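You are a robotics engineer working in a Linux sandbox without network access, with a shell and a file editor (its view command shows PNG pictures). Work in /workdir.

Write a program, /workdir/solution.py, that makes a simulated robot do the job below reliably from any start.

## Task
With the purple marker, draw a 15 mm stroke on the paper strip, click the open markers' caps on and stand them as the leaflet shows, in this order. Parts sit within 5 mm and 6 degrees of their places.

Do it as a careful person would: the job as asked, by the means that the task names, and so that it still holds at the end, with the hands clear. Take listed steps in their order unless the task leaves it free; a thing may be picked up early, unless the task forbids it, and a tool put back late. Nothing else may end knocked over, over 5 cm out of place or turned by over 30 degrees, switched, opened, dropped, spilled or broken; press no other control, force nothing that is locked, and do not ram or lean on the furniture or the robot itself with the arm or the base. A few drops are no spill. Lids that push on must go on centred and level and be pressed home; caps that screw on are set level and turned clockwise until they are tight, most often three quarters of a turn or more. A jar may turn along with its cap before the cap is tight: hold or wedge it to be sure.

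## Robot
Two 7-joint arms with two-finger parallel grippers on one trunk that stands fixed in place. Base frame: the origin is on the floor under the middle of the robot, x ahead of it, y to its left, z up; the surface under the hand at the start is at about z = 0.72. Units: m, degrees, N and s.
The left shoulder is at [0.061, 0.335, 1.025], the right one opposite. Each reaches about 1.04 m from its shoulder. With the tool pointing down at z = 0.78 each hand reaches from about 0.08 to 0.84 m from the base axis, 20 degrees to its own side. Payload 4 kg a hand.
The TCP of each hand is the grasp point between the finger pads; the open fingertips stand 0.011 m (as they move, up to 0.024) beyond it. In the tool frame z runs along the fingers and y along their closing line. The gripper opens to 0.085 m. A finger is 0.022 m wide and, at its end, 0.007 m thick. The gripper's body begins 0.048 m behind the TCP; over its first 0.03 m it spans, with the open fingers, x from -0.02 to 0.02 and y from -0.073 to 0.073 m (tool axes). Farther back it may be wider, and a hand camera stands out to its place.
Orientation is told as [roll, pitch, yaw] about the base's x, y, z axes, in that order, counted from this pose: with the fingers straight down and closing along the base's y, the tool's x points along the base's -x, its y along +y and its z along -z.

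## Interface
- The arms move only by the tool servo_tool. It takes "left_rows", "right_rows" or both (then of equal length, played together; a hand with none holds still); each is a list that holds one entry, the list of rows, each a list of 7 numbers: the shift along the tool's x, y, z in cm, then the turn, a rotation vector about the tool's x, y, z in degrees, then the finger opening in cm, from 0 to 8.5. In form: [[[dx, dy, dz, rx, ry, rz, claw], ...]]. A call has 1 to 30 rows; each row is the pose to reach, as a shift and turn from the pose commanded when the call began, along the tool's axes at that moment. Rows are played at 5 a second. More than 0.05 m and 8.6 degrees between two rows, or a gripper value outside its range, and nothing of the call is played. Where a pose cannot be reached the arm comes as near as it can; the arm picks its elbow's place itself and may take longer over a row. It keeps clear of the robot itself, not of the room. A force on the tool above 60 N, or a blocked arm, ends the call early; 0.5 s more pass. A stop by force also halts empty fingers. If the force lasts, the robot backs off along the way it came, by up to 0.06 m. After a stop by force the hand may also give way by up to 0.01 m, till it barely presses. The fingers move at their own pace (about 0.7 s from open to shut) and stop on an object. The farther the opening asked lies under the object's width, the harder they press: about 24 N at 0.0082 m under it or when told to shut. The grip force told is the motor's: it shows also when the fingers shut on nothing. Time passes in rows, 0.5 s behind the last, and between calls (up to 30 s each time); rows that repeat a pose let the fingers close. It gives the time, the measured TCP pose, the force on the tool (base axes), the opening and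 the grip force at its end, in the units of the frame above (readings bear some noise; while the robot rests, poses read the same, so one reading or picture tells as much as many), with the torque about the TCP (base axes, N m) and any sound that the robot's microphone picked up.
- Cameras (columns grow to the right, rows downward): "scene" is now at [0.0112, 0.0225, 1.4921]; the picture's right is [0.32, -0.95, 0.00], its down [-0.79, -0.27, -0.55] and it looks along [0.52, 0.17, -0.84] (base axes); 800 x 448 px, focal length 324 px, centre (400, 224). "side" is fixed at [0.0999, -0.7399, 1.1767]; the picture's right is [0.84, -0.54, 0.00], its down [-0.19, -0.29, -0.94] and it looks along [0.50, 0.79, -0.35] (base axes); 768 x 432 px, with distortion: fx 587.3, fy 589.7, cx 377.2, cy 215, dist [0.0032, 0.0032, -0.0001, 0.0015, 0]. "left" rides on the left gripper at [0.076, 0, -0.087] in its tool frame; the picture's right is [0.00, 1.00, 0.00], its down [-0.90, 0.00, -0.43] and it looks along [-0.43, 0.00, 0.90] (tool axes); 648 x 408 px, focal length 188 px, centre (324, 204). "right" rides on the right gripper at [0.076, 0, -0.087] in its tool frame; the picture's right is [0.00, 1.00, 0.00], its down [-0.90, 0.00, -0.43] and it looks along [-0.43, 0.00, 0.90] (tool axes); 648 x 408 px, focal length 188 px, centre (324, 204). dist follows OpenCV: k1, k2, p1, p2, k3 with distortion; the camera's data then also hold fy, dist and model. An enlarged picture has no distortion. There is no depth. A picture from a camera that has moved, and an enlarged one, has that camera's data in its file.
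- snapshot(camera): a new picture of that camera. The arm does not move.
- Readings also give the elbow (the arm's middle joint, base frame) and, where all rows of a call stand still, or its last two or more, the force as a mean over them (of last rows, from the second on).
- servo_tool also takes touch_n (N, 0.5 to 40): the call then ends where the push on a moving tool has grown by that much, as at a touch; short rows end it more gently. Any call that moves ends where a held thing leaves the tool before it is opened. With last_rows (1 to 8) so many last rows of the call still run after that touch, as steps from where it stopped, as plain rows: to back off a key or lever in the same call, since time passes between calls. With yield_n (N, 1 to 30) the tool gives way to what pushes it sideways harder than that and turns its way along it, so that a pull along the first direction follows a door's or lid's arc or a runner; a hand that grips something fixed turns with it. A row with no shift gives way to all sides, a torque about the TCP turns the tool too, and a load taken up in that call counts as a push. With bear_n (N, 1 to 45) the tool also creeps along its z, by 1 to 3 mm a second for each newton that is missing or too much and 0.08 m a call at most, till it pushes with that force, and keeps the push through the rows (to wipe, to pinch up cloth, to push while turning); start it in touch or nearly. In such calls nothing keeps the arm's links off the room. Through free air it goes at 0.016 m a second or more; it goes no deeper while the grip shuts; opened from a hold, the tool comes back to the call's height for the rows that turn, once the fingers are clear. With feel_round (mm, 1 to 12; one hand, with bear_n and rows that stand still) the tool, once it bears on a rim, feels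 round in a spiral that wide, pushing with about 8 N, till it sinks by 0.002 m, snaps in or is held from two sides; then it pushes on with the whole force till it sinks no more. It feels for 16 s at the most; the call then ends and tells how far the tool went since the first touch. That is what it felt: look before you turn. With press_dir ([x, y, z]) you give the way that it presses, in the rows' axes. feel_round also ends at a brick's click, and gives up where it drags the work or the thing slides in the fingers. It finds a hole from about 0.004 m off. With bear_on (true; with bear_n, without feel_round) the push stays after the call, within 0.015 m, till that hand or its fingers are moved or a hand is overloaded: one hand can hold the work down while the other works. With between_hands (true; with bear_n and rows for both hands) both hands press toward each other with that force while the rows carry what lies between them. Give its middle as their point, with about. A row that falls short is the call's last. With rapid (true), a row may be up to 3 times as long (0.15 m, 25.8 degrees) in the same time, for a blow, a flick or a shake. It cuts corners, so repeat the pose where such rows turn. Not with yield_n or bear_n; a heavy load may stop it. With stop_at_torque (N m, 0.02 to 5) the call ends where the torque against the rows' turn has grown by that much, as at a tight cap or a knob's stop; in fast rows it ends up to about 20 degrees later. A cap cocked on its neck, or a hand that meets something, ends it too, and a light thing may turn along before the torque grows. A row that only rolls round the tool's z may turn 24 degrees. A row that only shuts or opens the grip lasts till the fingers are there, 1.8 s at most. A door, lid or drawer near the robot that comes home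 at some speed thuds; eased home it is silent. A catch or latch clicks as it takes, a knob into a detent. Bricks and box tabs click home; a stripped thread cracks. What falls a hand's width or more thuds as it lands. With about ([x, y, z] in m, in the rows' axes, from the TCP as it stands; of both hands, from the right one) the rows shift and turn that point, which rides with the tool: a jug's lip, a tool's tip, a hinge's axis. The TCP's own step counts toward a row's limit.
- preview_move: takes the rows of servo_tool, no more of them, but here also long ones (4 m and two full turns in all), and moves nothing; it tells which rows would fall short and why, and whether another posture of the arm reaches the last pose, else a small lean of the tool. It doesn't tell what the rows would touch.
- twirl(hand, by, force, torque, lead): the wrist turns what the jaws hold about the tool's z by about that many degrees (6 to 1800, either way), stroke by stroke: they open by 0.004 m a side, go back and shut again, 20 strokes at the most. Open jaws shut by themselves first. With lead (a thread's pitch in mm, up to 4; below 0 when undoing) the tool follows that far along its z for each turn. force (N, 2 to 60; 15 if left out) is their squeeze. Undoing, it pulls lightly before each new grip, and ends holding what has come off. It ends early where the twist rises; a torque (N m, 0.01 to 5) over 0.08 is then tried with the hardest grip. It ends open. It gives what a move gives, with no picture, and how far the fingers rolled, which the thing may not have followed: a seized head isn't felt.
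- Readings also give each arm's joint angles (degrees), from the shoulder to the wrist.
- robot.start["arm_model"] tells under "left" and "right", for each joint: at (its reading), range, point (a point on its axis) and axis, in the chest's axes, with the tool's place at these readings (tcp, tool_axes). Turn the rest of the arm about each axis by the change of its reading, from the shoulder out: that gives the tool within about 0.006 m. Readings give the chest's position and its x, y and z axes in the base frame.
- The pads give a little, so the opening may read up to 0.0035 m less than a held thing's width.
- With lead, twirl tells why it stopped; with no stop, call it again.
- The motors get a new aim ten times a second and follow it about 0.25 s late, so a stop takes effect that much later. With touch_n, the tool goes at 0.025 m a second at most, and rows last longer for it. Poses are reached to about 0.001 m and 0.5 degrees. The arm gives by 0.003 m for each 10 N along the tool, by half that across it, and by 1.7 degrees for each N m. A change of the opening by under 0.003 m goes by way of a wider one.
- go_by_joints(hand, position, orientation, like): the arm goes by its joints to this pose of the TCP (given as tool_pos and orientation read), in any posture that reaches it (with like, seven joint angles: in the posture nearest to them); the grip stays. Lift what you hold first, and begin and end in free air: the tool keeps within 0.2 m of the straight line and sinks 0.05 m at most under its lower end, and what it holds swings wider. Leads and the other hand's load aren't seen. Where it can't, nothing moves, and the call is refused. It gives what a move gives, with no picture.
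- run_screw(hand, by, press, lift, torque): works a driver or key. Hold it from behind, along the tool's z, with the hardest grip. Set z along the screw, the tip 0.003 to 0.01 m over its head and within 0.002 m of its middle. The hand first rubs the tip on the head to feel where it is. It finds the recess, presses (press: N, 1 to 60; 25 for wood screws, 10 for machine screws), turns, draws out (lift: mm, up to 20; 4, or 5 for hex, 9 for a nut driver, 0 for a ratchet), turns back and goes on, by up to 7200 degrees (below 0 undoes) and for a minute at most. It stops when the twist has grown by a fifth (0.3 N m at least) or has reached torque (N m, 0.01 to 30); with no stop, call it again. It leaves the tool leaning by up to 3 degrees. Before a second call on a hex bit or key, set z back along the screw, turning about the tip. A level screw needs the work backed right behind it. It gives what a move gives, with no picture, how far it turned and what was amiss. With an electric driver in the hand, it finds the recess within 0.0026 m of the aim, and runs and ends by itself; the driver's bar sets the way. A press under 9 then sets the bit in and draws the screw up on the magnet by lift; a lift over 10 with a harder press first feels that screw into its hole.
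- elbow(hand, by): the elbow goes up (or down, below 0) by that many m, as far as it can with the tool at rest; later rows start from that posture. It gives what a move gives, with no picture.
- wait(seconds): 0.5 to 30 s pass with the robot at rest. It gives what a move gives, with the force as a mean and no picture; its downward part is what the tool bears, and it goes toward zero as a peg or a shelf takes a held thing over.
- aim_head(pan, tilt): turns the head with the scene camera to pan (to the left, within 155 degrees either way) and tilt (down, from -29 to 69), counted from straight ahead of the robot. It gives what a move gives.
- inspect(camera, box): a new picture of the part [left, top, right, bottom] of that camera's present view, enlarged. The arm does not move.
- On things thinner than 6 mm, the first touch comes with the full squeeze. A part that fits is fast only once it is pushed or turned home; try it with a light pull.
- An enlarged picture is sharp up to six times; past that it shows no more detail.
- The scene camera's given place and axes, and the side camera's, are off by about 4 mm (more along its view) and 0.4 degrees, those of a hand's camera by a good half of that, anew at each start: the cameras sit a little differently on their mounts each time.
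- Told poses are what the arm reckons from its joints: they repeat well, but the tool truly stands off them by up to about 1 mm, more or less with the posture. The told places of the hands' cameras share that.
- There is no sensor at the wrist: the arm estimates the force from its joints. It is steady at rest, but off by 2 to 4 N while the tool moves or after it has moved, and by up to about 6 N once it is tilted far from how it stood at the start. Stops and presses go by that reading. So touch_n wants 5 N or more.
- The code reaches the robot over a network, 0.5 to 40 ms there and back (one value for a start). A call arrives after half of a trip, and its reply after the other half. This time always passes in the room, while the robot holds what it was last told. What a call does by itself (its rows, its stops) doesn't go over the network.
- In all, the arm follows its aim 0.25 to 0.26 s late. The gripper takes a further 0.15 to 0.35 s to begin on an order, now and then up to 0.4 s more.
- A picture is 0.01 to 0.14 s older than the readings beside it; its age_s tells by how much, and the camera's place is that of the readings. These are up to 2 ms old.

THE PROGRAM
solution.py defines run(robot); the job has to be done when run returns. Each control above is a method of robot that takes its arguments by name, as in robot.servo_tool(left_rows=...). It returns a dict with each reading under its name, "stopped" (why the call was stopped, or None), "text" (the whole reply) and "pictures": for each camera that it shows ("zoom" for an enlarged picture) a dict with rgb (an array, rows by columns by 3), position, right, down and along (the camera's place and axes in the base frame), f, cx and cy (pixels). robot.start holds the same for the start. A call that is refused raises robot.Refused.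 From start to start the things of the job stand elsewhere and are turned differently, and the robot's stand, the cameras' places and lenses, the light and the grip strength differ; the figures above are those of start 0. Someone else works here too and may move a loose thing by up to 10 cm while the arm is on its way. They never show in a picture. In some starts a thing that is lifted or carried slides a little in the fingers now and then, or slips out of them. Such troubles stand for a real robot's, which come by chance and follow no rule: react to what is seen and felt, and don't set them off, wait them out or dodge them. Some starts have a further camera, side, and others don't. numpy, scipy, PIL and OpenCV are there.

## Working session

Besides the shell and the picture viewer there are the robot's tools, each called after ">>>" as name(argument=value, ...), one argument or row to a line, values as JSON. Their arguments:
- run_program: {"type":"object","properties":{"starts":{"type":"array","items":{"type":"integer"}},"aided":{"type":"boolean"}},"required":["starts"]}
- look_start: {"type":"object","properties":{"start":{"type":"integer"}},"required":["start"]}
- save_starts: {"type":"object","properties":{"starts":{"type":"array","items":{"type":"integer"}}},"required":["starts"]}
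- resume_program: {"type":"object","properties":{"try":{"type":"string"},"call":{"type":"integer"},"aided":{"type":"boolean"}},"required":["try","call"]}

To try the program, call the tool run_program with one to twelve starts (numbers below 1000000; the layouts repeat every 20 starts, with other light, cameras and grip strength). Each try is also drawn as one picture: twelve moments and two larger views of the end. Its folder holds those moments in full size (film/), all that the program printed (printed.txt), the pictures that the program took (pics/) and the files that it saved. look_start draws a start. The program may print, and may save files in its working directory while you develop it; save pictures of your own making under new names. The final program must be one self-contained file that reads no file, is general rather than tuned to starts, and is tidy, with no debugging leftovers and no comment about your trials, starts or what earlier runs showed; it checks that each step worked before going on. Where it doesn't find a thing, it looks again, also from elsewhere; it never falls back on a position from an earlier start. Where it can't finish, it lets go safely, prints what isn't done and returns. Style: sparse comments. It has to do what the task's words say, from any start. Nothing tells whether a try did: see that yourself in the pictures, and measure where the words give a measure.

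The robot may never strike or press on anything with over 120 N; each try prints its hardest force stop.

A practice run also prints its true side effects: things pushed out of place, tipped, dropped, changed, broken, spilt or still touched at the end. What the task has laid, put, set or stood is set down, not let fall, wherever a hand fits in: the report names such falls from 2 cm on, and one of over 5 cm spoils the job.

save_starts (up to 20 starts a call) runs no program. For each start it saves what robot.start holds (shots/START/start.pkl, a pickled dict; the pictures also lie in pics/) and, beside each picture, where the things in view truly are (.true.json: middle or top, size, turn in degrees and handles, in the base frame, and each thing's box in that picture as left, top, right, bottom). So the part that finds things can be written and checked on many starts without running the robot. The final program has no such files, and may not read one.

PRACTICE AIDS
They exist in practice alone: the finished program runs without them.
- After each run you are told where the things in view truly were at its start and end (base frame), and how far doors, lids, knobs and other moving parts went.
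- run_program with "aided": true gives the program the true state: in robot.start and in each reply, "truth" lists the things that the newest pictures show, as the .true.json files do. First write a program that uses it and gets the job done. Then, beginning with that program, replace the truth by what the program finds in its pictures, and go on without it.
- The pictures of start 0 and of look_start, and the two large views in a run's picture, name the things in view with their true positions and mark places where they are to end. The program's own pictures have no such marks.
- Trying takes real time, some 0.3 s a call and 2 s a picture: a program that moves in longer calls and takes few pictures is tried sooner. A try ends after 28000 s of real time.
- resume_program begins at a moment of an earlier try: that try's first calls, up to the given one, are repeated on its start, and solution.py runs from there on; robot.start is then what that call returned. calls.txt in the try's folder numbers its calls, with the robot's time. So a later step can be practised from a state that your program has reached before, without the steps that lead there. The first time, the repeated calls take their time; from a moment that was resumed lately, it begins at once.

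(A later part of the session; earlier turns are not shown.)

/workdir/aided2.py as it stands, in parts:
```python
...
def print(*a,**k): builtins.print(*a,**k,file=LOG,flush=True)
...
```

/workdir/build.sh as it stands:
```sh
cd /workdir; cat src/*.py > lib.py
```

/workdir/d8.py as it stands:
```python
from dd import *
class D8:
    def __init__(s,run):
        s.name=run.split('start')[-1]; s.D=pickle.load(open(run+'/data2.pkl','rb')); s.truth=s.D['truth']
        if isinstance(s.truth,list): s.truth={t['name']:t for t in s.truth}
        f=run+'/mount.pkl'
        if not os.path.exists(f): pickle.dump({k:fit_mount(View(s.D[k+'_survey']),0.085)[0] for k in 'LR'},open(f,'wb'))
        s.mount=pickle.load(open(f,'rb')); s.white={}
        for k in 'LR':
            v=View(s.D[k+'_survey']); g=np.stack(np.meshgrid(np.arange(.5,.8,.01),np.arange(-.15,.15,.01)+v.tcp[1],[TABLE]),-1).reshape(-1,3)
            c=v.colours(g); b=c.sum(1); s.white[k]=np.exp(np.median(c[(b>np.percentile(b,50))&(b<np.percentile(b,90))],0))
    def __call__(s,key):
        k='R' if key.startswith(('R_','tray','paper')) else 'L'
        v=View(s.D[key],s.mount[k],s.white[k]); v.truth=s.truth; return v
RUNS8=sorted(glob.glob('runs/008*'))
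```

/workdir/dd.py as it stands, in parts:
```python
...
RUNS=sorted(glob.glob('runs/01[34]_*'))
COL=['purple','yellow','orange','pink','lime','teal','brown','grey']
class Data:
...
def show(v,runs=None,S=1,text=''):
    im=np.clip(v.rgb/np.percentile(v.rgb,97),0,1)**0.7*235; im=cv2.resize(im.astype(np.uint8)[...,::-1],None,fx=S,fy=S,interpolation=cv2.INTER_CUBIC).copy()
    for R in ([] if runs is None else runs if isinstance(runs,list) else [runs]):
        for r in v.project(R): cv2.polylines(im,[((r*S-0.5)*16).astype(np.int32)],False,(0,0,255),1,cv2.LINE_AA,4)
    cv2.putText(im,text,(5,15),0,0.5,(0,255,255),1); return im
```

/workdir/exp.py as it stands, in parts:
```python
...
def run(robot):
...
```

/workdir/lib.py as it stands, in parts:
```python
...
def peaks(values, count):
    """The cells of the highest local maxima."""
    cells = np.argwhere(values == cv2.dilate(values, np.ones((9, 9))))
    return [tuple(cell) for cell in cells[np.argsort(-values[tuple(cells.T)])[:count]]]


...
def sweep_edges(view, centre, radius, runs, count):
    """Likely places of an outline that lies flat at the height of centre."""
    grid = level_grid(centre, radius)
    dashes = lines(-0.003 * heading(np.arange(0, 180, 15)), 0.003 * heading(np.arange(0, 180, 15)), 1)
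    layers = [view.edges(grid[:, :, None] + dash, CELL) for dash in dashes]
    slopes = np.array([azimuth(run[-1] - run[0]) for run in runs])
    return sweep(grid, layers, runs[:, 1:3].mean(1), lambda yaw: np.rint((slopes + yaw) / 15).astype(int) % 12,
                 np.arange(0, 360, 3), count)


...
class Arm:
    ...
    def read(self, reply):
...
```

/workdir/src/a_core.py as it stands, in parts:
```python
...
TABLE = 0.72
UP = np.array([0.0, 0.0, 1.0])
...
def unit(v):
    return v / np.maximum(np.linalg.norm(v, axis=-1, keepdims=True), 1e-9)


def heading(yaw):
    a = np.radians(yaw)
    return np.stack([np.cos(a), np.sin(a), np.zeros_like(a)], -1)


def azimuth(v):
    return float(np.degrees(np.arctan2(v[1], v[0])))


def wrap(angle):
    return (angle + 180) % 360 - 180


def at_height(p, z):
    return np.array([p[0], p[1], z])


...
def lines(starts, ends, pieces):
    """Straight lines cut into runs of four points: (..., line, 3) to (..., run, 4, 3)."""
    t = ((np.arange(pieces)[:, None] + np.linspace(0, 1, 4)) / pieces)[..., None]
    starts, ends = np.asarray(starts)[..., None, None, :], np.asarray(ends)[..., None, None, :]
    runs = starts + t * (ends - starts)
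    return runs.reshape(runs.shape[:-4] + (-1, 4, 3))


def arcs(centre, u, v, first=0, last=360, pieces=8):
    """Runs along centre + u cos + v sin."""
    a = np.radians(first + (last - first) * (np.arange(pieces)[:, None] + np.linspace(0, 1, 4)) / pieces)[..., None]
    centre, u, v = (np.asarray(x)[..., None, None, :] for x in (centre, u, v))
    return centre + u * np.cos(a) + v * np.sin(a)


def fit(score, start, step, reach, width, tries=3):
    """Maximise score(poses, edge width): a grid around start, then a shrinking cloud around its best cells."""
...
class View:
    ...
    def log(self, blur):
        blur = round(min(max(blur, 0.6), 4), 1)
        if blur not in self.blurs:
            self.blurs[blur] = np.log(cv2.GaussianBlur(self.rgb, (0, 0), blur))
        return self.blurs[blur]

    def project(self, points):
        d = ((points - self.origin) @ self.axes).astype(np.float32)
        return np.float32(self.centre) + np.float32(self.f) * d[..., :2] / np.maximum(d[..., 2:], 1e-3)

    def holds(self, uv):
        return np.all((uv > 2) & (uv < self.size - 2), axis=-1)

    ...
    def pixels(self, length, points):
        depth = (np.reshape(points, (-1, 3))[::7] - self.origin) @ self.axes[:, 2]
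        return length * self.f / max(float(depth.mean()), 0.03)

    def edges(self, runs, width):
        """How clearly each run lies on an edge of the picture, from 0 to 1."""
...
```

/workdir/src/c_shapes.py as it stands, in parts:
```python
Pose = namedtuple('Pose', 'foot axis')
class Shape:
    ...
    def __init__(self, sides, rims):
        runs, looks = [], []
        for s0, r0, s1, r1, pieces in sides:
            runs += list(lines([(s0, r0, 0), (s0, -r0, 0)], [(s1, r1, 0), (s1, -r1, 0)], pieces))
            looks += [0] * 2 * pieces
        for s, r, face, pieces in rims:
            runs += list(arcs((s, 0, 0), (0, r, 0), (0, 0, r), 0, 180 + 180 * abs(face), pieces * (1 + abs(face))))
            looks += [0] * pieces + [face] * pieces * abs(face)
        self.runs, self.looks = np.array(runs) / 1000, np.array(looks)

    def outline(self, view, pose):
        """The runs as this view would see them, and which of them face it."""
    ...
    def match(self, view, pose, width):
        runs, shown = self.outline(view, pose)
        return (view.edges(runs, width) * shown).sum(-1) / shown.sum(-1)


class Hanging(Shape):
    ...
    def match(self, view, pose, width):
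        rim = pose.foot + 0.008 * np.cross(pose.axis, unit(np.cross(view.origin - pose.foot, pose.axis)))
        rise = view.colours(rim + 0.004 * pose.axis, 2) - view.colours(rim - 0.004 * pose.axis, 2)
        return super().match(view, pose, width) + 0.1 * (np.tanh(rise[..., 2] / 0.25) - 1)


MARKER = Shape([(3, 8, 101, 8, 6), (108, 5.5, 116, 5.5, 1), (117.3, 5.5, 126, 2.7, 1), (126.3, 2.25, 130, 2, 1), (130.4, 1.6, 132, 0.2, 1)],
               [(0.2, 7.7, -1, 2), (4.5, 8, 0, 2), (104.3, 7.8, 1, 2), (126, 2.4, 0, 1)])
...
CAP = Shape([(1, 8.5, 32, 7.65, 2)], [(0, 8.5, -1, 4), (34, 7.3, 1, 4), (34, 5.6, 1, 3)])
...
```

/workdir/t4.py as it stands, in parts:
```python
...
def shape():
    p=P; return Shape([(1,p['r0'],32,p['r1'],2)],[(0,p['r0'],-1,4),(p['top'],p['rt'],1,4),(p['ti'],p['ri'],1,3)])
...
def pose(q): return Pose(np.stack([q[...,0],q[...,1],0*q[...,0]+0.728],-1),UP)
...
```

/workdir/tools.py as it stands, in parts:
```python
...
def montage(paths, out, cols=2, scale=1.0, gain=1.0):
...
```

```bash
cd /workdir && rm src/d_stand.py && cat > src/d_find.py <<'EOF'


CELL = 0.002
# Cap, nib and dot, in percent of white.
PAINT = {'purple': [(37, 21, 62), (30, 18, 48), (49, 32, 73)], 'yellow': [(92, 75, 6), (81, 66, 14), (105, 88, 28)],
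         'orange': [(77, 33, 6), (55, 24, 9), (105, 54, 26)], 'pink': [(100, 53, 75), (73, 31, 50), (105, 50, 75)],
         'lime': [(42, 72, 18), (15, 37, 23), (60, 90, 32)], 'teal': [(14, 59, 64), (10, 35, 36), (32, 70, 73)],
         'brown': [(31, 18, 10), (28, 18, 14), (49, 34, 25)], 'grey': [(36, 37, 38), (38, 39, 41), (58, 58, 59)]}
CAP_PAINT, NIB_PAINT, DOT_PAINT = (dict(zip(PAINT, np.array(column) / 100)) for column in zip(*PAINT.values()))
BAMBOO = np.array([0.8, 0.64, 0.43])

HOLES = np.array([(x, y, 0) for y in (29, -17) for x in (63, 21, -21, -63)]) / 1000
DOTS = HOLES - [0, 0.0185, 0]
CORNERS = np.array([(92, 48, 0), (-92, 48, 0), (-92, -48, 0), (92, -48, 0)]) / 1000
STAND_TOP = TABLE + 0.0465
STAND_EDGES = np.vstack([*arcs(DOTS, (0.0055, 0, 0), (0, 0.0055, 0), pieces=4),
                         *arcs(HOLES - 0.0014 * UP, (0.0085, 0, 0), (0, 0.0085, 0), pieces=4),
                         lines(CORNERS, np.roll(CORNERS, 1, 0), 4)])


def placed(place, points):
    """A thing's points in the room; a place is x, y, z and yaw."""
    frame = np.stack([heading(place[..., 3]), heading(place[..., 3] + 90), 0 * place[..., :3] + UP], -2)
    return (points.reshape(-1, 3) @ frame + place[..., None, :3]).reshape(place.shape[:-1] + points.shape)


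def unlike(colours, paint):
    """How far log colours are from a paint; shade counts less than hue."""
    d = np.log((np.exp(colours) + 0.05) / (paint + 0.05))
    shade = d.mean(-1, keepdims=True)
    return np.sqrt(np.sum((d - shade) ** 2, -1) + 0.1 * shade[..., 0] ** 2)


def named(things, colours, paints, limit):
    """Give each paint to one thing at most."""
    if not things:
        return {}
    cost = np.minimum([unlike(np.array(colours), paint) for paint in paints.values()], limit)
    return {list(paints)[k]: things[i] for k, i in zip(*linear_sum_assignment(cost)) if cost[k, i] < limit}


def level_grid(centre, radius, cell=CELL):
    steps = np.arange(-radius, radius, cell)
    return centre + np.stack(np.meshgrid(steps, steps, [0.0], indexing='ij'), -1)[:, :, 0]


def peaks(values, count):
    """The cells of the highest local maxima."""
    cells = np.argwhere(values == cv2.dilate(values, np.ones((9, 9))))
    return [tuple(cell) for cell in cells[np.argsort(-values[tuple(cells.T)])[:count]]]


def sweep(grid, layers, points, layer_of, count):
    """The best places for a flat pattern whose points each read one of the layers."""
    size, pad, yaws = len(grid), int(np.linalg.norm(points, axis=1).max() / CELL) + 2, np.arange(-180, 180, 3)
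    layers = np.pad(np.float32(layers), [(0, 0), (pad, pad), (pad, pad)])
    totals = []
    for yaw in yaws:
        cells = pad + np.rint(placed(np.array([0, 0, 0, yaw]), points) / CELL).astype(int)
        totals.append(sum(layers[k, i:i + size, j:j + size] for k, (i, j, _) in zip(layer_of(yaw), cells)))
    totals = np.array(totals)
    return [np.append(grid[cell], yaws[np.argmax(totals[(..., *cell)])]) for cell in peaks(totals.max(0), count)]


def sweep_edges(view, centre, radius, runs, count):
    """Likely places of an outline that lies flat at the height of centre."""
    grid, half = level_grid(centre, radius), 0.003 * heading(np.arange(0, 180, 15))
    layers = [view.edges(grid[:, :, None] + dash, CELL) for dash in lines(-half, half, 1)]
    slopes = np.array([azimuth(run[-1] - run[0]) for run in runs])
    return sweep(grid, layers, runs[:, 1:3].mean(1), lambda yaw: np.rint((slopes + yaw) / 15).astype(int) % 12, count)


def fit_stand(view, stand):
    runs = STAND_EDGES[view.holds(view.project(placed(stand, STAND_EDGES[:, 1])))]
    if len(runs) < 12:
        return stand, 0.0

    def score(places, width):
        return view.edges(placed(places, runs), width).mean(-1) - 0.01 * ((places[:, 2] - STAND_TOP) / 0.002) ** 2

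    return fit(score, stand, np.array([0.0015, 0.0015, 0.001, 1.5]), [3, 3, 0, 2], 0.0015, tries=2)


def find_stand(view, centre, radius):
    between = np.vstack([HOLES, DOTS])[:, None] + [(0.019, 0, 0), (-0.019, 0, 0)]
    found = []
    for stand in sweep_edges(view, at_height(centre, STAND_TOP), radius, STAND_EDGES, 8):
        if np.mean(unlike(view.colours(placed(stand, between)), BAMBOO) < 0.3) > 0.5:
            # Turned half round, the holes nearly fall on the dots.
            found += [fit_stand(view, stand), fit_stand(view, np.append(placed(stand, DOTS[0] + HOLES[7]), stand[3] + 180))]
    stand, score = max(found, key=lambda pair: pair[1], default=(None, 0))
    return stand if score > 0.35 else None


def lying(place, length):
    return Pose(place[..., :3] - length / 2 * heading(place[..., 3]), heading(place[..., 3]))


def fit_lying(view, shape, place, reach):
    def score(places, width):
        return shape.match(view, lying(places, shape.length), width) - 0.01 * np.log1p(((places[:, 2] - place[2]) / 0.002) ** 2)

    return fit(score, place, np.array([0.0015, 0.0015, 0.002, 1.0]), reach, 0.0012, tries=2)


def paint_on(view, pose, along, radius):
    """The colours on the side of a round thing that faces the camera."""
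    points = pose.foot + np.reshape(along, (-1, 1)) * pose.axis
    points = points + radius * np.cross(pose.axis, unit(np.cross(view.origin - points, pose.axis)))
    return view.colours(points, view.pixels(0.0007, points))


def nib_paint(view, pose):
    return paint_on(view, pose, 0.1285, 0.001)[0]


def find_markers(view, centre, radius, names):
    places, colours = [], []
    flat = MARKER.runs * [1, 1, 0] - [MARKER.length / 2, 0, 0]
    for place in sweep_edges(view, at_height(centre, TABLE + 0.018), radius, flat, 30):
        if paint_on(view, lying(place, MARKER.length), np.arange(0.02, 0.12, 0.01), 0.008).mean() > -1.0:
            place, score = fit_lying(view, MARKER, place, [2, 1, 0, 1])
            if score > 0.62 and all(np.linalg.norm(place[:3] - other[:3]) > 0.01 for other in places):
                places.append(place)
                colours.append(nib_paint(view, lying(place, MARKER.length)))
    return named(places, colours, {name: NIB_PAINT[name] for name in names}, 0.5)


def fit_upright(view, shape, foot, reach):
    def score(spots, width):
        return shape.match(view, Pose(np.column_stack([spots, np.full(len(spots), foot[2])]), UP), width)

    spot, value = fit(score, foot[:2], np.array([0.001, 0.001]), [reach, reach], 0.001, tries=2)
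    return at_height(spot, foot[2]), value


def top_paint(view, top):
    points = top + 0.003 * heading(np.arange(0, 360, 60))
    return np.median(view.colours(points, view.pixels(0.001, points)), 0)


def find_caps(view, centre, radius, names):
    grid = level_grid(at_height(centre, TABLE + 0.008), radius)
    outline = np.float32([CAP.match(view, Pose(row, UP), 0.0015) for row in grid])
    tops = view.colours(grid + CAP.length * UP, view.pixels(0.003, grid))
    found = {}
    for name in names:
        tries = []
        for cell in peaks(np.float32(outline - 0.5 * unlike(tops, CAP_PAINT[name])), 4):
            foot, score = fit_upright(view, CAP, grid[cell], 5)
            cost = {other: unlike(top_paint(view, foot + CAP.length * UP), paint) for other, paint in CAP_PAINT.items()}
            if min(cost, key=cost.get) == name:
                tries.append((score - 0.5 * cost[name], foot))
        score, foot = max(tries, key=lambda pair: pair[0], default=(0, None))
        if score > 0.0:
            found[name] = (foot, score, sorted(t[0] for t in tries)[::-1][1:2])
    return found
EOF
python3 - <<'EOF'
s=open('/workdir/src/c_shapes.py').read()
s=s.replace("self.runs, self.looks = np.array(runs) / 1000, np.array(looks)\n","self.runs, self.looks = np.array(runs) / 1000, np.array(looks)\n        self.length = self.runs[..., 0].max()\n")
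open('/workdir/src/c_shapes.py','w').write(s)
EOF
sh build.sh; cat > t11.py <<'EOF'
from d8 import *
for r in RUNS8:
    d=D8(r); T=d.truth
    P={c:np.array(T[c+' marker cap']['centre']) for c in COL[:6]}; P['grey']=(P['yellow']+P['pink'])/2; P['brown']=(P['orange']+P['purple'])/2
    mid=at_height(np.mean(list(P.values()),0),0.728)
    for k,rad in [('L_survey',0.2),('caps',0.15),('caps_zoom',0.12)]:
        v=d(k); t0=time.time(); F=find_caps(v,mid,rad,COL)
        print(d.name,k,'%.1f'%(time.time()-t0),' '.join('%s:%s'%(c[:2],'%.0f,%.2f%s'%(np.linalg.norm((F[c][0]-P[c])[:2])*1000,F[c][1],''.join('(%.2f)'%x for x in F[c][2] if x>0.1)) if c in F else '-') for c in COL))
    if 'grey' in F: print(np.exp(top_paint(v,F['grey'][0]+0.034*UP))*100)
EOF
python3 t11.py
```

```text
10 L_survey 2.3 pu:2,0.44(0.43) ye:- or:51,0.42(0.41) pi:4,0.54(0.42) li:3,0.50(0.39) te:- br:15,0.41(0.40) gr:176,0.60(0.56)
10 caps 1.5 pu:2,0.45(0.14) ye:1,0.66 or:2,0.58 pi:1,0.49 li:2,0.54 te:1,0.55 br:1,0.48 gr:167,0.49(0.47)
10 caps_zoom 1.4 pu:1,0.40 ye:1,0.55 or:1,0.55 pi:0,0.47 li:1,0.52 te:1,0.51 br:1,0.47(0.12) gr:68,0.30(0.28)
[32.  32.5 34. ]
11 L_survey 1.5 pu:27,0.57(0.49) ye:- or:41,0.38 pi:- li:16,0.47 te:29,0.47 br:55,0.54(0.53) gr:192,0.70(0.66)
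11 caps 1.0 pu:1,0.45 ye:1,0.66 or:1,0.54 pi:2,0.51 li:1,0.55 te:1,0.51 br:1,0.55 gr:167,0.50(0.43)
11 caps_zoom 1.0 pu:1,0.42 ye:1,0.57 or:1,0.49 pi:2,0.50 li:1,0.52 te:2,0.49 br:1,0.46 gr:73,0.30(0.30)
[34.3 34.9 36.6]
13 L_survey 1.2 pu:0,0.52 ye:- or:2,0.58(0.43) pi:0,0.65 li:1,0.60 te:0,0.52 br:0,0.48 gr:202,0.57(0.56)
13 caps 1.0 pu:1,0.54 ye:1,0.73 or:1,0.64 pi:1,0.56 li:1,0.60 te:1,0.58 br:1,0.55 gr:164,0.51(0.42)
13 caps_zoom 1.0 pu:1,0.49 ye:1,0.64 or:1,0.62 pi:1,0.54 li:1,0.58 te:1,0.58 br:1,0.54 gr:68,0.32(0.30)
[28.2 29.1 30.5]
14 L_survey 1.2 pu:14,0.51(0.40) ye:- or:- pi:1,0.54 li:1,0.53(0.45) te:17,0.42 br:128,0.54(0.51) gr:225,0.60(0.57)
14 caps 1.0 pu:1,0.50(0.34) ye:1,0.66 or:1,0.65 pi:1,0.54 li:1,0.59 te:1,0.59 br:1,0.53(0.36) gr:163,0.49(0.42)
14 caps_zoom 1.1 pu:2,0.42 ye:1,0.60 or:0,0.59 pi:1,0.51 li:0,0.55 te:0,0.57 br:0,0.51 gr:66,0.29(0.28)
[26.  26.5 27.9]
16 L_survey 1.7 pu:15,0.52 ye:- or:- pi:12,0.52 li:0,0.59(0.50) te:16,0.47 br:13,0.51(0.49) gr:158,0.58(0.58)
16 caps 1.5 pu:1,0.54(0.31) ye:1,0.71 or:0,0.64 pi:1,0.56 li:1,0.59 te:0,0.57 br:0,0.59 gr:165,0.51(0.45)
16 caps_zoom 1.6 pu:2,0.51 ye:1,0.61 or:0,0.60 pi:1,0.58 li:1,0.56 te:1,0.55 br:1,0.56 gr:66,0.34(0.30)
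[30.2 31.  32.6]
19 L_survey 1.8 pu:1,0.49(0.27) ye:- or:2,0.47(0.43) pi:2,0.56 li:2,0.54 te:2,0.46 br:197,0.54(0.42) gr:91,0.52(0.51)
19 caps 1.5 pu:1,0.44(0.26) ye:1,0.53 or:1,0.52 pi:2,0.48 li:1,0.54 te:2,0.49 br:1,0.46 gr:22,0.39(0.39)
19 caps_zoom 1.6 pu:0,0.39 ye:0,0.47 or:1,0.49 pi:1,0.46 li:1,0.51 te:1,0.48 br:1,0.41 gr:68,0.30(0.28)
[35.3 36.2 38.1]
3 L_survey 2.3 pu:17,0.53(0.40) ye:- or:- pi:2,0.51 li:1,0.42(0.36) te:18,0.47 br:34,0.42(0.42) gr:210,0.56(0.55)
3 caps 1.8 pu:2,0.46 ye:1,0.63 or:1,0.60 pi:2,0.51 li:1,0.57 te:2,0.59 br:2,0.53 gr:196,0.47(0.41)
3 caps_zoom 1.7 pu:3,0.39 ye:1,0.52 or:2,0.54 pi:1,0.51 li:2,0.55 te:2,0.55 br:2,0.47 gr:65,0.32(0.31)
[28.4 29.1 30.8]
4 L_survey 2.7 pu:1,0.45(0.42) ye:- or:3,0.45(0.38) pi:1,0.52 li:1,0.55(0.44) te:12,0.40 br:156,0.52(0.50) gr:96,0.59(0.58)
4 caps 1.7 pu:2,0.51 ye:1,0.63 or:1,0.57 pi:1,0.52 li:0,0.55 te:1,0.56 br:1,0.54 gr:160,0.51(0.45)
4 caps_zoom 1.8 pu:1,0.46 ye:1,0.50 or:2,0.53 pi:0,0.49 li:2,0.52 te:0,0.52 br:1,0.48 gr:66,0.33(0.31)
[25.2 26.  27.3]
6 L_survey 2.2 pu:4,0.50(0.34) ye:- or:56,0.40 pi:4,0.55 li:4,0.52 te:3,0.41 br:43,0.40 gr:251,0.57(0.52)
6 caps 1.8 pu:3,0.45 ye:2,0.55 or:2,0.45 pi:3,0.51 li:1,0.52 te:2,0.56 br:3,0.45 gr:156,0.50(0.47)
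6 caps_zoom 1.8 pu:2,0.40 ye:2,0.51 or:2,0.43 pi:2,0.49 li:2,0.50 te:2,0.51 br:2,0.43 gr:74,0.27(0.26)
[29.9 31.2 33.2]
8 L_survey 2.2 pu:1,0.57(0.49) ye:- or:2,0.47(0.42) pi:2,0.63 li:2,0.58(0.45) te:19,0.48 br:2,0.50(0.46) gr:221,0.62(0.62)
8 caps 1.8 pu:0,0.49 ye:1,0.68 or:0,0.61 pi:0,0.52 li:0,0.59 te:0,0.59 br:1,0.53 gr:192,0.51(0.49)
8 caps_zoom 1.7 pu:1,0.45 ye:1,0.53 or:0,0.59 pi:1,0.50 li:1,0.59 te:0,0.54 br:0,0.49 gr:70,0.36(0.33)
[32.2 33.5 35. ]
```

```bash
cd /workdir && cat > t12.py <<'EOF'
from d8 import *
ims=[]
for r in RUNS8:
    d=D8(r); T=d.truth
    P={c:np.array(T[c+' marker cap']['centre']) for c in COL[:6]}; g=at_height((P['yellow']+P['pink'])/2,0.728)
    v=d('caps_zoom'); f,sc=fit_upright(v,CAP,g,5); print(d.name,(f-g)*1000,round(sc,2),np.exp(top_paint(v,f+0.034*UP))*100,np.exp(v.colours(f+[0.02,0.02,0]))*100)
    uv=v.project(f+0.03*UP).astype(int); ims.append(show(v)[max(uv[1]-75,0):uv[1]+75,uv[0]-100:uv[0]+100])
for r in RUNS[2:]:
    d=Data(r)
    if 'grey_plate' not in d.D: continue
    T=d('purple_plate').truth; g=at_height((np.array(T['yellow marker cap']['centre'])+T['pink marker cap']['centre'])/2,0.728)
    v=d('grey_plate'); f,sc=fit_upright(v,CAP,g,5); print(d.name,(f-g)*1000,round(sc,2),np.exp(top_paint(v,f+0.034*UP))*100,np.exp(v.colours(f+[0.02,0.02,0]))*100)
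    ims.append(cv2.resize(show(v),(200,126),interpolation=cv2.INTER_AREA))
montage(ims,'tmp/a.png',5,1.6)
EOF
python3 t12.py
```

```text
10 [0.4 0.2 0. ] 0.41 [53.  54.  56.4] [23.6 23.1 24. ]
11 [-1.4 -0.1  0. ] 0.44 [53.9 54.6 56.7] [29.2 29.5 31.1]
13 [-0.1  0.7  0. ] 0.48 [53.5 54.7 57.4] [22.7 22.7 24.5]
14 [-0.4  0.4  0. ] 0.47 [51.3 52.4 55.2] [23.5 23.6 25.1]
16 [-0.8  0.5  0. ] 0.54 [52.6 53.5 56. ] [28.9 29.3 30.8]
19 [0.3 0.6 0. ] 0.45 [57.8 59.2 62. ] [32.  32.4 33.9]
3 [-0.6 -1.2  0. ] 0.44 [51.5 52.6 55.4] [26.4 26.5 28. ]
4 [-0.2 -0.4  0. ] 0.47 [53.3 54.5 56.8] [20.3 21.  21.9]
6 [ 1.  -1.5  0. ] 0.42 [49.2 50.4 53.1] [24.4 25.  26.8]
8 [-0.7  0.2  0. ] 0.47 [51.9 53.2 55.7] [22.2 22.  23.2]
108 [-1.3 -0.4  0. ] 0.47 [47.9 49.2 51.4] [40.  41.1 43.1]
109 [-2.3 -1.   0. ] 0.34 [48.6 50.1 52.5] [43.  44.4 45.7]
110 [-2.1 -0.4  0. ] 0.45 [47.1 48.3 50.6] [38.7 39.7 41.5]
113 [-1.9 -0.3  0. ] 0.46 [50.5 51.8 54.4] [39.  39.8 41.9]
115 [-2.1  0.9  0. ] 0.44 [47.9 49.  51.6] [41.  41.  43.9]
116 [-3. -1.  0.] 0.5 [48.9 50.1 52.7] [39.5 40.7 42.8]
117 [-2.  -0.1  0. ] 0.48 [52.  53.6 56.1] [41.4 42.6 44.4]
118 [-2.9 -0.3  0. ] 0.45 [50.9 51.6 54.3] [41.8 42.3 44.1]
119 [-2.6  2.   0. ] 0.44 [51.3 52.7 55.2] [40.2 41.4 43.5]
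```

View /workdir/tmp/a.png

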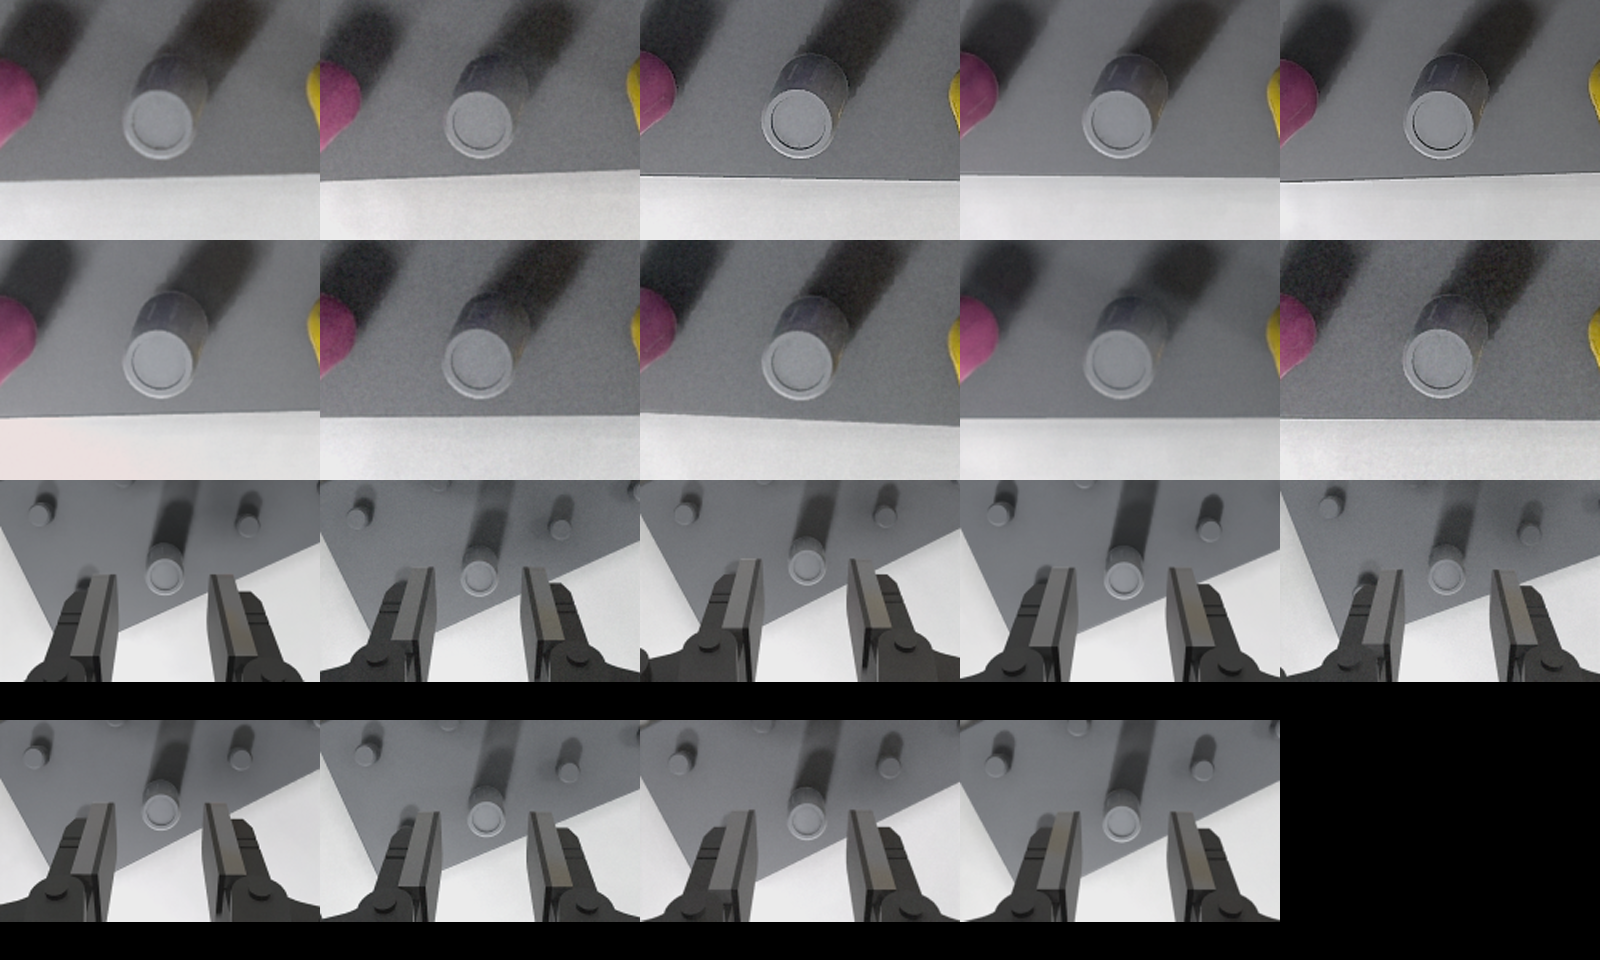

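```bash
cd /workdir && python3 - <<'EOF'
s=open('/workdir/src/d_find.py').read()
i=s.index('def top_paint')
s=s[:i]+'''def top_paint(view, tops):
    points = tops[..., None, :] + 0.003 * heading(np.arange(0, 360, 72))
    return np.median(view.colours(points, view.pixels(0.001, points)), -2)


def roundness(view, tops, width):
    """How clearly the weaker part of a cap top's rim shows."""
    rim = arcs(tops, (0.0074, 0, 0), (0, 0.0074, 0))
    return np.sort(view.edges(rim, width), -1)[..., :5].mean(-1)


def find_caps(view, centre, radius, names):
    tops = level_grid(at_height(centre, TABLE + 0.008 + CAP.length), radius)
    outline = np.float32([roundness(view, row, 0.0015) + CAP.match(view, Pose(row - CAP.length * UP, UP), 0.0015) for row in tops]) / 2
    paint = top_paint(view, tops)
    found = {}
    for name in names:
        tries = []
        for cell in peaks(np.float32(outline - 0.5 * unlike(paint, CAP_PAINT[name])), 4):
            foot, score = fit_upright(view, CAP, tops[cell] - CAP.length * UP, 4)
            top = foot + CAP.length * UP
            cost = {other: unlike(top_paint(view, top), paint) for other, paint in CAP_PAINT.items()}
            if min(cost, key=cost.get) == name:
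                tries.append(((score + roundness(view, top, 0.0008)) / 2 - 0.3 * cost[name], foot))
        score, foot = max(tries, key=lambda pair: pair[0], default=(0, None))
        if score > 0.0:
            found[name] = (foot, score, sorted(t[0] for t in tries if np.linalg.norm(t[1]-foot)>0.005)[::-1][:1])
    return found


def find_paper(view, centre, radius):
    """The strip's place and the points where it shows bare; it is a shade bluer than the table."""
    grid = level_grid(at_height(centre, TABLE + 0.002), radius)
    colours = view.colours(grid, view.pixels(0.002, grid))
    light = view.holds(view.project(grid)) & (colours.mean(-1) > -1.0) & (np.ptp(colours, axis=-1) < 0.15)
    tint = colours[..., 2] - colours[..., 1]
    blue = light * np.clip((tint - np.median(tint[light]) - 0.015) / 0.035, 0, 1)
    along = np.linspace(-0.14, 0.14, 15)
    inside = [(x, y, 0) for x in along for y in (-0.04, 0, 0.04)]
    outside = [(x, y, 0) for x in along for y in (-0.054, 0.054)] + [(x, y, 0) for x in (-0.156, 0.156) for y in (-0.03, 0, 0.03)]
    place = sweep(grid, [blue, -blue], np.array(inside + outside), lambda yaw: [0] * len(inside) + [1] * len(outside), 1)[0]
    on_strip = np.all(np.abs((grid - place[:3]) @ np.stack([heading(place[3]), heading(place[3] + 90)], 1)) < [0.148, 0.047], -1)
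    return place, grid, on_strip & (cv2.blur(blue, (5, 5)) > 0.4)
'''
s=s.replace("(36, 37, 38)","(51, 52, 55)")
open('/workdir/src/d_find.py','w').write(s)
EOF
sh build.sh; sed -i "s/\[('L_survey',0.2),/[/; s/    if 'grey' in F.*//" t11.py; python3 t11.py
cat > t13.py <<'EOF'
from d8 import *
ims=[]
for r in RUNS8:
    d=D8(r); T=d.truth
    P={c:np.array(T[c+' marker']['centre']) for c in COL}; mid=np.mean(list(P.values()),0)
    for k in ['tray','tray_zoom']:
        t0=time.time(); F=find_markers(d(k),mid,0.16,COL)
        print(d.name,k,'%.1f'%(time.time()-t0),' '.join('%s:%s'%(c[:2],'%.0f'%(np.linalg.norm((F[c][:3]-P[c]))*1000) if c in F else '-') for c in COL),end=' | ')
    t=T['bamboo stand']
    for k in ['L_survey','R_survey','stand','paper']:
        v=d(k); s=find_stand(v,np.array([0.6,0.1,0]),0.2)
        if s is None: print(k,'none',end=' '); continue
        n=named(list(range(8)),v.colours(placed(s,DOTS),v.pixels(0.001,s[:3])),DOT_PAINT,9)
        print('%.0f/%.0f'%(np.linalg.norm(s[:2]-t['centre'][:2])*1000,wrap(s[3]-t['yaw'])),''.join(str(n[c]) for c in COL),end=' ')
    v=d('R_survey'); p,G,m=find_paper(v,np.array([0.65,0,0]),0.25); print('paper',(p[:2]-T['paper strip']['centre'][:2])*1000,p[3],m.sum())
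    im=np.clip(np.exp(v.colours(G))*200,0,255).astype(np.uint8)[...,::-1].copy(); im[m,1]//=2; ims.append(im[::-1,::-1])
montage(ims,'tmp/a.png',5,1.3)
EOF
python3 t13.py
```

```text
10 caps 3.1 pu:2,0.44 ye:1,0.63 or:2,0.55 pi:1,0.51 li:2,0.52 te:1,0.55 br:1,0.49 gr:1,0.45(0.39)
10 caps_zoom 2.0 pu:1,0.50 ye:1,0.61 or:1,0.58 pi:0,0.56 li:1,0.56 te:1,0.55 br:1,0.51(0.16) gr:0,0.50(0.33)
11 caps 2.3 pu:1,0.44 ye:1,0.65 or:1,0.53 pi:2,0.53 li:1,0.54 te:1,0.53 br:1,0.55 gr:60,0.39(0.39)
11 caps_zoom 2.0 pu:1,0.49 ye:1,0.63 or:1,0.55 pi:2,0.58 li:1,0.56 te:2,0.54(0.24) br:1,0.51 gr:1,0.50(0.32)
13 caps 1.8 pu:1,0.52 ye:1,0.71 or:1,0.63 pi:1,0.54 li:1,0.59 te:1,0.59 br:1,0.55 gr:1,0.47(0.44)
13 caps_zoom 2.2 pu:1,0.55 ye:1,0.66 or:1,0.62 pi:1,0.61 li:1,0.59 te:1,0.61 br:1,0.53 gr:1,0.54(0.32)
14 caps 2.5 pu:1,0.49(0.33) ye:1,0.66 or:1,0.63 pi:1,0.51 li:1,0.58 te:1,0.58 br:1,0.52(0.49) gr:14,0.42(0.41)
14 caps_zoom 2.7 pu:2,0.45 ye:1,0.64 or:0,0.61 pi:1,0.58 li:0,0.58 te:0,0.58 br:0,0.53 gr:0,0.39(0.32)
16 caps 2.2 pu:1,0.53(0.32) ye:1,0.70 or:0,0.61 pi:1,0.54 li:1,0.60 te:0,0.57 br:0,0.60 gr:1,0.44(0.41)
16 caps_zoom 2.0 pu:2,0.56 ye:1,0.65 or:0,0.61 pi:1,0.62(0.33) li:1,0.59 te:1,0.58 br:1,0.57 gr:1,0.56(0.32)
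19 caps 2.0 pu:1,0.45(0.26) ye:1,0.57 or:1,0.51 pi:2,0.50 li:1,0.54 te:2,0.51 br:1,0.46 gr:104,0.40(0.39)
19 caps_zoom 2.1 pu:0,0.48 ye:0,0.56 or:1,0.52 pi:1,0.54(0.33) li:1,0.55 te:1,0.53 br:1,0.46 gr:21,0.30(0.28)
3 caps 2.2 pu:2,0.47 ye:1,0.64 or:1,0.58 pi:2,0.50 li:1,0.56 te:2,0.58 br:2,0.52 gr:57,0.45(0.41)
3 caps_zoom 1.9 pu:3,0.45 ye:1,0.59 or:2,0.57 pi:1,0.56 li:2,0.58 te:2,0.57 br:2,0.51(0.25) gr:1,0.50(0.29)
4 caps 1.9 pu:2,0.48 ye:1,0.63 or:1,0.57 pi:1,0.49 li:0,0.54 te:1,0.56 br:1,0.53 gr:1,0.48(0.47)
4 caps_zoom 2.0 pu:1,0.54 ye:1,0.60 or:2,0.58 pi:0,0.59 li:2,0.56 te:0,0.57 br:1,0.52 gr:0,0.53(0.36)
6 caps 2.0 pu:3,0.46 ye:2,0.58 or:2,0.44 pi:3,0.52 li:1,0.52 te:2,0.55 br:3,0.45 gr:3,0.45(0.39)
6 caps_zoom 2.1 pu:2,0.47 ye:2,0.59 or:2,0.49 pi:2,0.58 li:2,0.55 te:2,0.55 br:2,0.46 gr:2,0.50(0.29)
8 caps 2.1 pu:0,0.49 ye:1,0.66 or:0,0.58 pi:0,0.57 li:0,0.59 te:0,0.58 br:1,0.52 gr:1,0.52(0.45)
8 caps_zoom 2.3 pu:1,0.52 ye:1,0.60 or:0,0.60 pi:1,0.59 li:1,0.60 te:0,0.57 br:0,0.50 gr:1,0.54(0.32)
10 tray 2.2 pu:2 ye:2 or:2 pi:1 li:2 te:2 br:- gr:1 | 10 tray_zoom 1.3 pu:2 ye:2 or:2 pi:2 li:2 te:2 br:2 gr:2 | 1/-0 03217654 2/1 03217654 1/0 03217654 1/0 03217654 paper [3. 0.] -180.0 6046
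11 tray 1.9 pu:1 ye:1 or:1 pi:1 li:1 te:1 br:0 gr:1 | 11 tray_zoom 1.5 pu:1 ye:1 or:1 pi:1 li:1 te:1 br:1 gr:1 | 1/-0 03217654 2/0 03217654 0/1 03217654 3/0 03217654 paper [1. 1.] -180.0 6486
13 tray 1.4 pu:2 ye:1 or:2 pi:2 li:2 te:2 br:2 gr:2 | 13 tray_zoom 1.3 pu:2 ye:2 or:2 pi:2 li:2 te:2 br:2 gr:2 | 1/0 03217654 3/-0 03217654 0/0 03217654 0/-1 03217654 paper [-3. -4.] 0.0 6211
14 tray 3.0 pu:1 ye:1 or:1 pi:2 li:1 te:1 br:2 gr:69 | 14 tray_zoom 1.2 pu:1 ye:1 or:1 pi:2 li:1 te:1 br:2 gr:1 | 1/0 03217654 3/-0 03217654 1/0 03217654 3/0 03217654 paper [-1.  3.] 0.0 6780
16 tray 1.7 pu:1 ye:1 or:1 pi:1 li:1 te:1 br:1 gr:76 | 16 tray_zoom 1.4 pu:1 ye:1 or:1 pi:1 li:1 te:1 br:1 gr:1 | 2/-0 03217654 5/0 03217654 1/-0 03217654 1/-1 03217654 paper [1. 3.] 0.0 6735
19 tray 2.3 pu:1 ye:1 or:1 pi:1 li:1 te:1 br:1 gr:2 | 19 tray_zoom 1.7 pu:1 ye:1 or:1 pi:1 li:1 te:1 br:1 gr:2 | 1/-1 03217654 0/0 03217654 1/-1 03217654 0/0 03217654 paper [-21.  -1.] -180.0 6387
3 tray 1.5 pu:1 ye:0 or:1 pi:1 li:0 te:1 br:1 gr:0 | 3 tray_zoom 1.6 pu:1 ye:0 or:1 pi:1 li:0 te:1 br:1 gr:1 | 2/-0 03217654 1/-0 03217654 1/-0 03217654 3/0 03217654 paper [0. 1.] -180.0 5964
4 tray 1.6 pu:0 ye:1 or:1 pi:1 li:1 te:1 br:82 gr:1 | 4 tray_zoom 2.1 pu:0 ye:1 or:1 pi:1 li:1 te:1 br:2 gr:1 | 3/-1 03217654 2/0 03217654 2/-0 03217654 2/0 03217654 paper [-1. -1.] -180.0 6732
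6 tray 2.4 pu:1 ye:1 or:1 pi:1 li:1 te:1 br:1 gr:1 | 6 tray_zoom 1.5 pu:1 ye:1 or:1 pi:1 li:1 te:1 br:0 gr:1 | 3/-0 03217654 1/0 03217654 2/0 03217654 1/0 03217654 paper [7. 0.] 3.0 3948
8 tray 1.8 pu:1 ye:1 or:1 pi:1 li:1 te:1 br:1 gr:1 | 8 tray_zoom 1.2 pu:1 ye:1 or:1 pi:1 li:1 te:1 br:1 gr:1 | 2/0 03217654 1/0 03247615 1/1 03217654 1/0 03217654 paper [ 5. -1.] -180.0 6132
```

View /workdir/tmp/a.png

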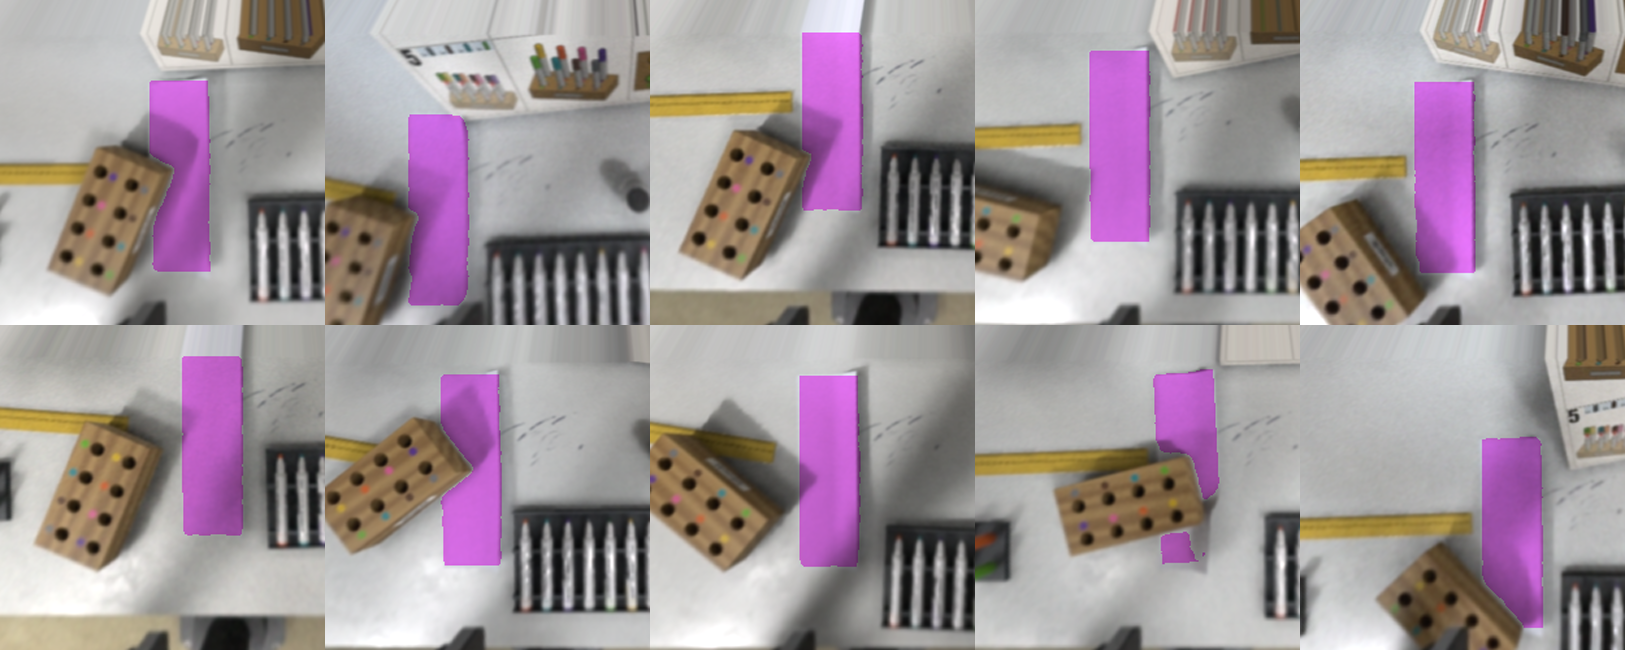

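```bash
cd /workdir && cat > t14.py <<'EOF'
from d8 import *
ims=[]
for n,k in [('11','caps'),('14','caps'),('19','caps'),('19','caps_zoom'),('3','caps')]:
    d=D8('runs/008_start'+n); T=d.truth; mid=np.mean([T[c+' marker cap']['centre'] for c in COL[:6]],0)
    v=d(k); F=find_caps(v,mid,0.15,['grey']); o=CAP.outline(v,Pose(F['grey'][0],UP)); S=2 if k=='caps' else 1
    im=show(v,o[0][o[1]],S); uv=(v.project(mid)*S).astype(int); ims.append(im[max(uv[1]-200,0):uv[1]+200,max(uv[0]-300,0):uv[0]+300])
for n,c in [('14','grey'),('16','grey'),('4','brown'),('10','brown')]:
    d=D8('runs/008_start'+n); T=d.truth; mid=np.mean([T[c+' marker']['centre'] for c in COL],0)
    v=d('tray'); F=find_markers(v,mid,0.16,COL)
    im=show(v,[MARKER.outline(v,lying(F[c],0.132))[0]] if c in F else None,2); uv=(v.project(mid)*2).astype(int); ims.append(im[max(uv[1]-200,0):uv[1]+200,max(uv[0]-300,0):uv[0]+300])
montage(ims,'tmp/a.png',3,1)
EOF
python3 t14.py
```

```text
(no output)
```

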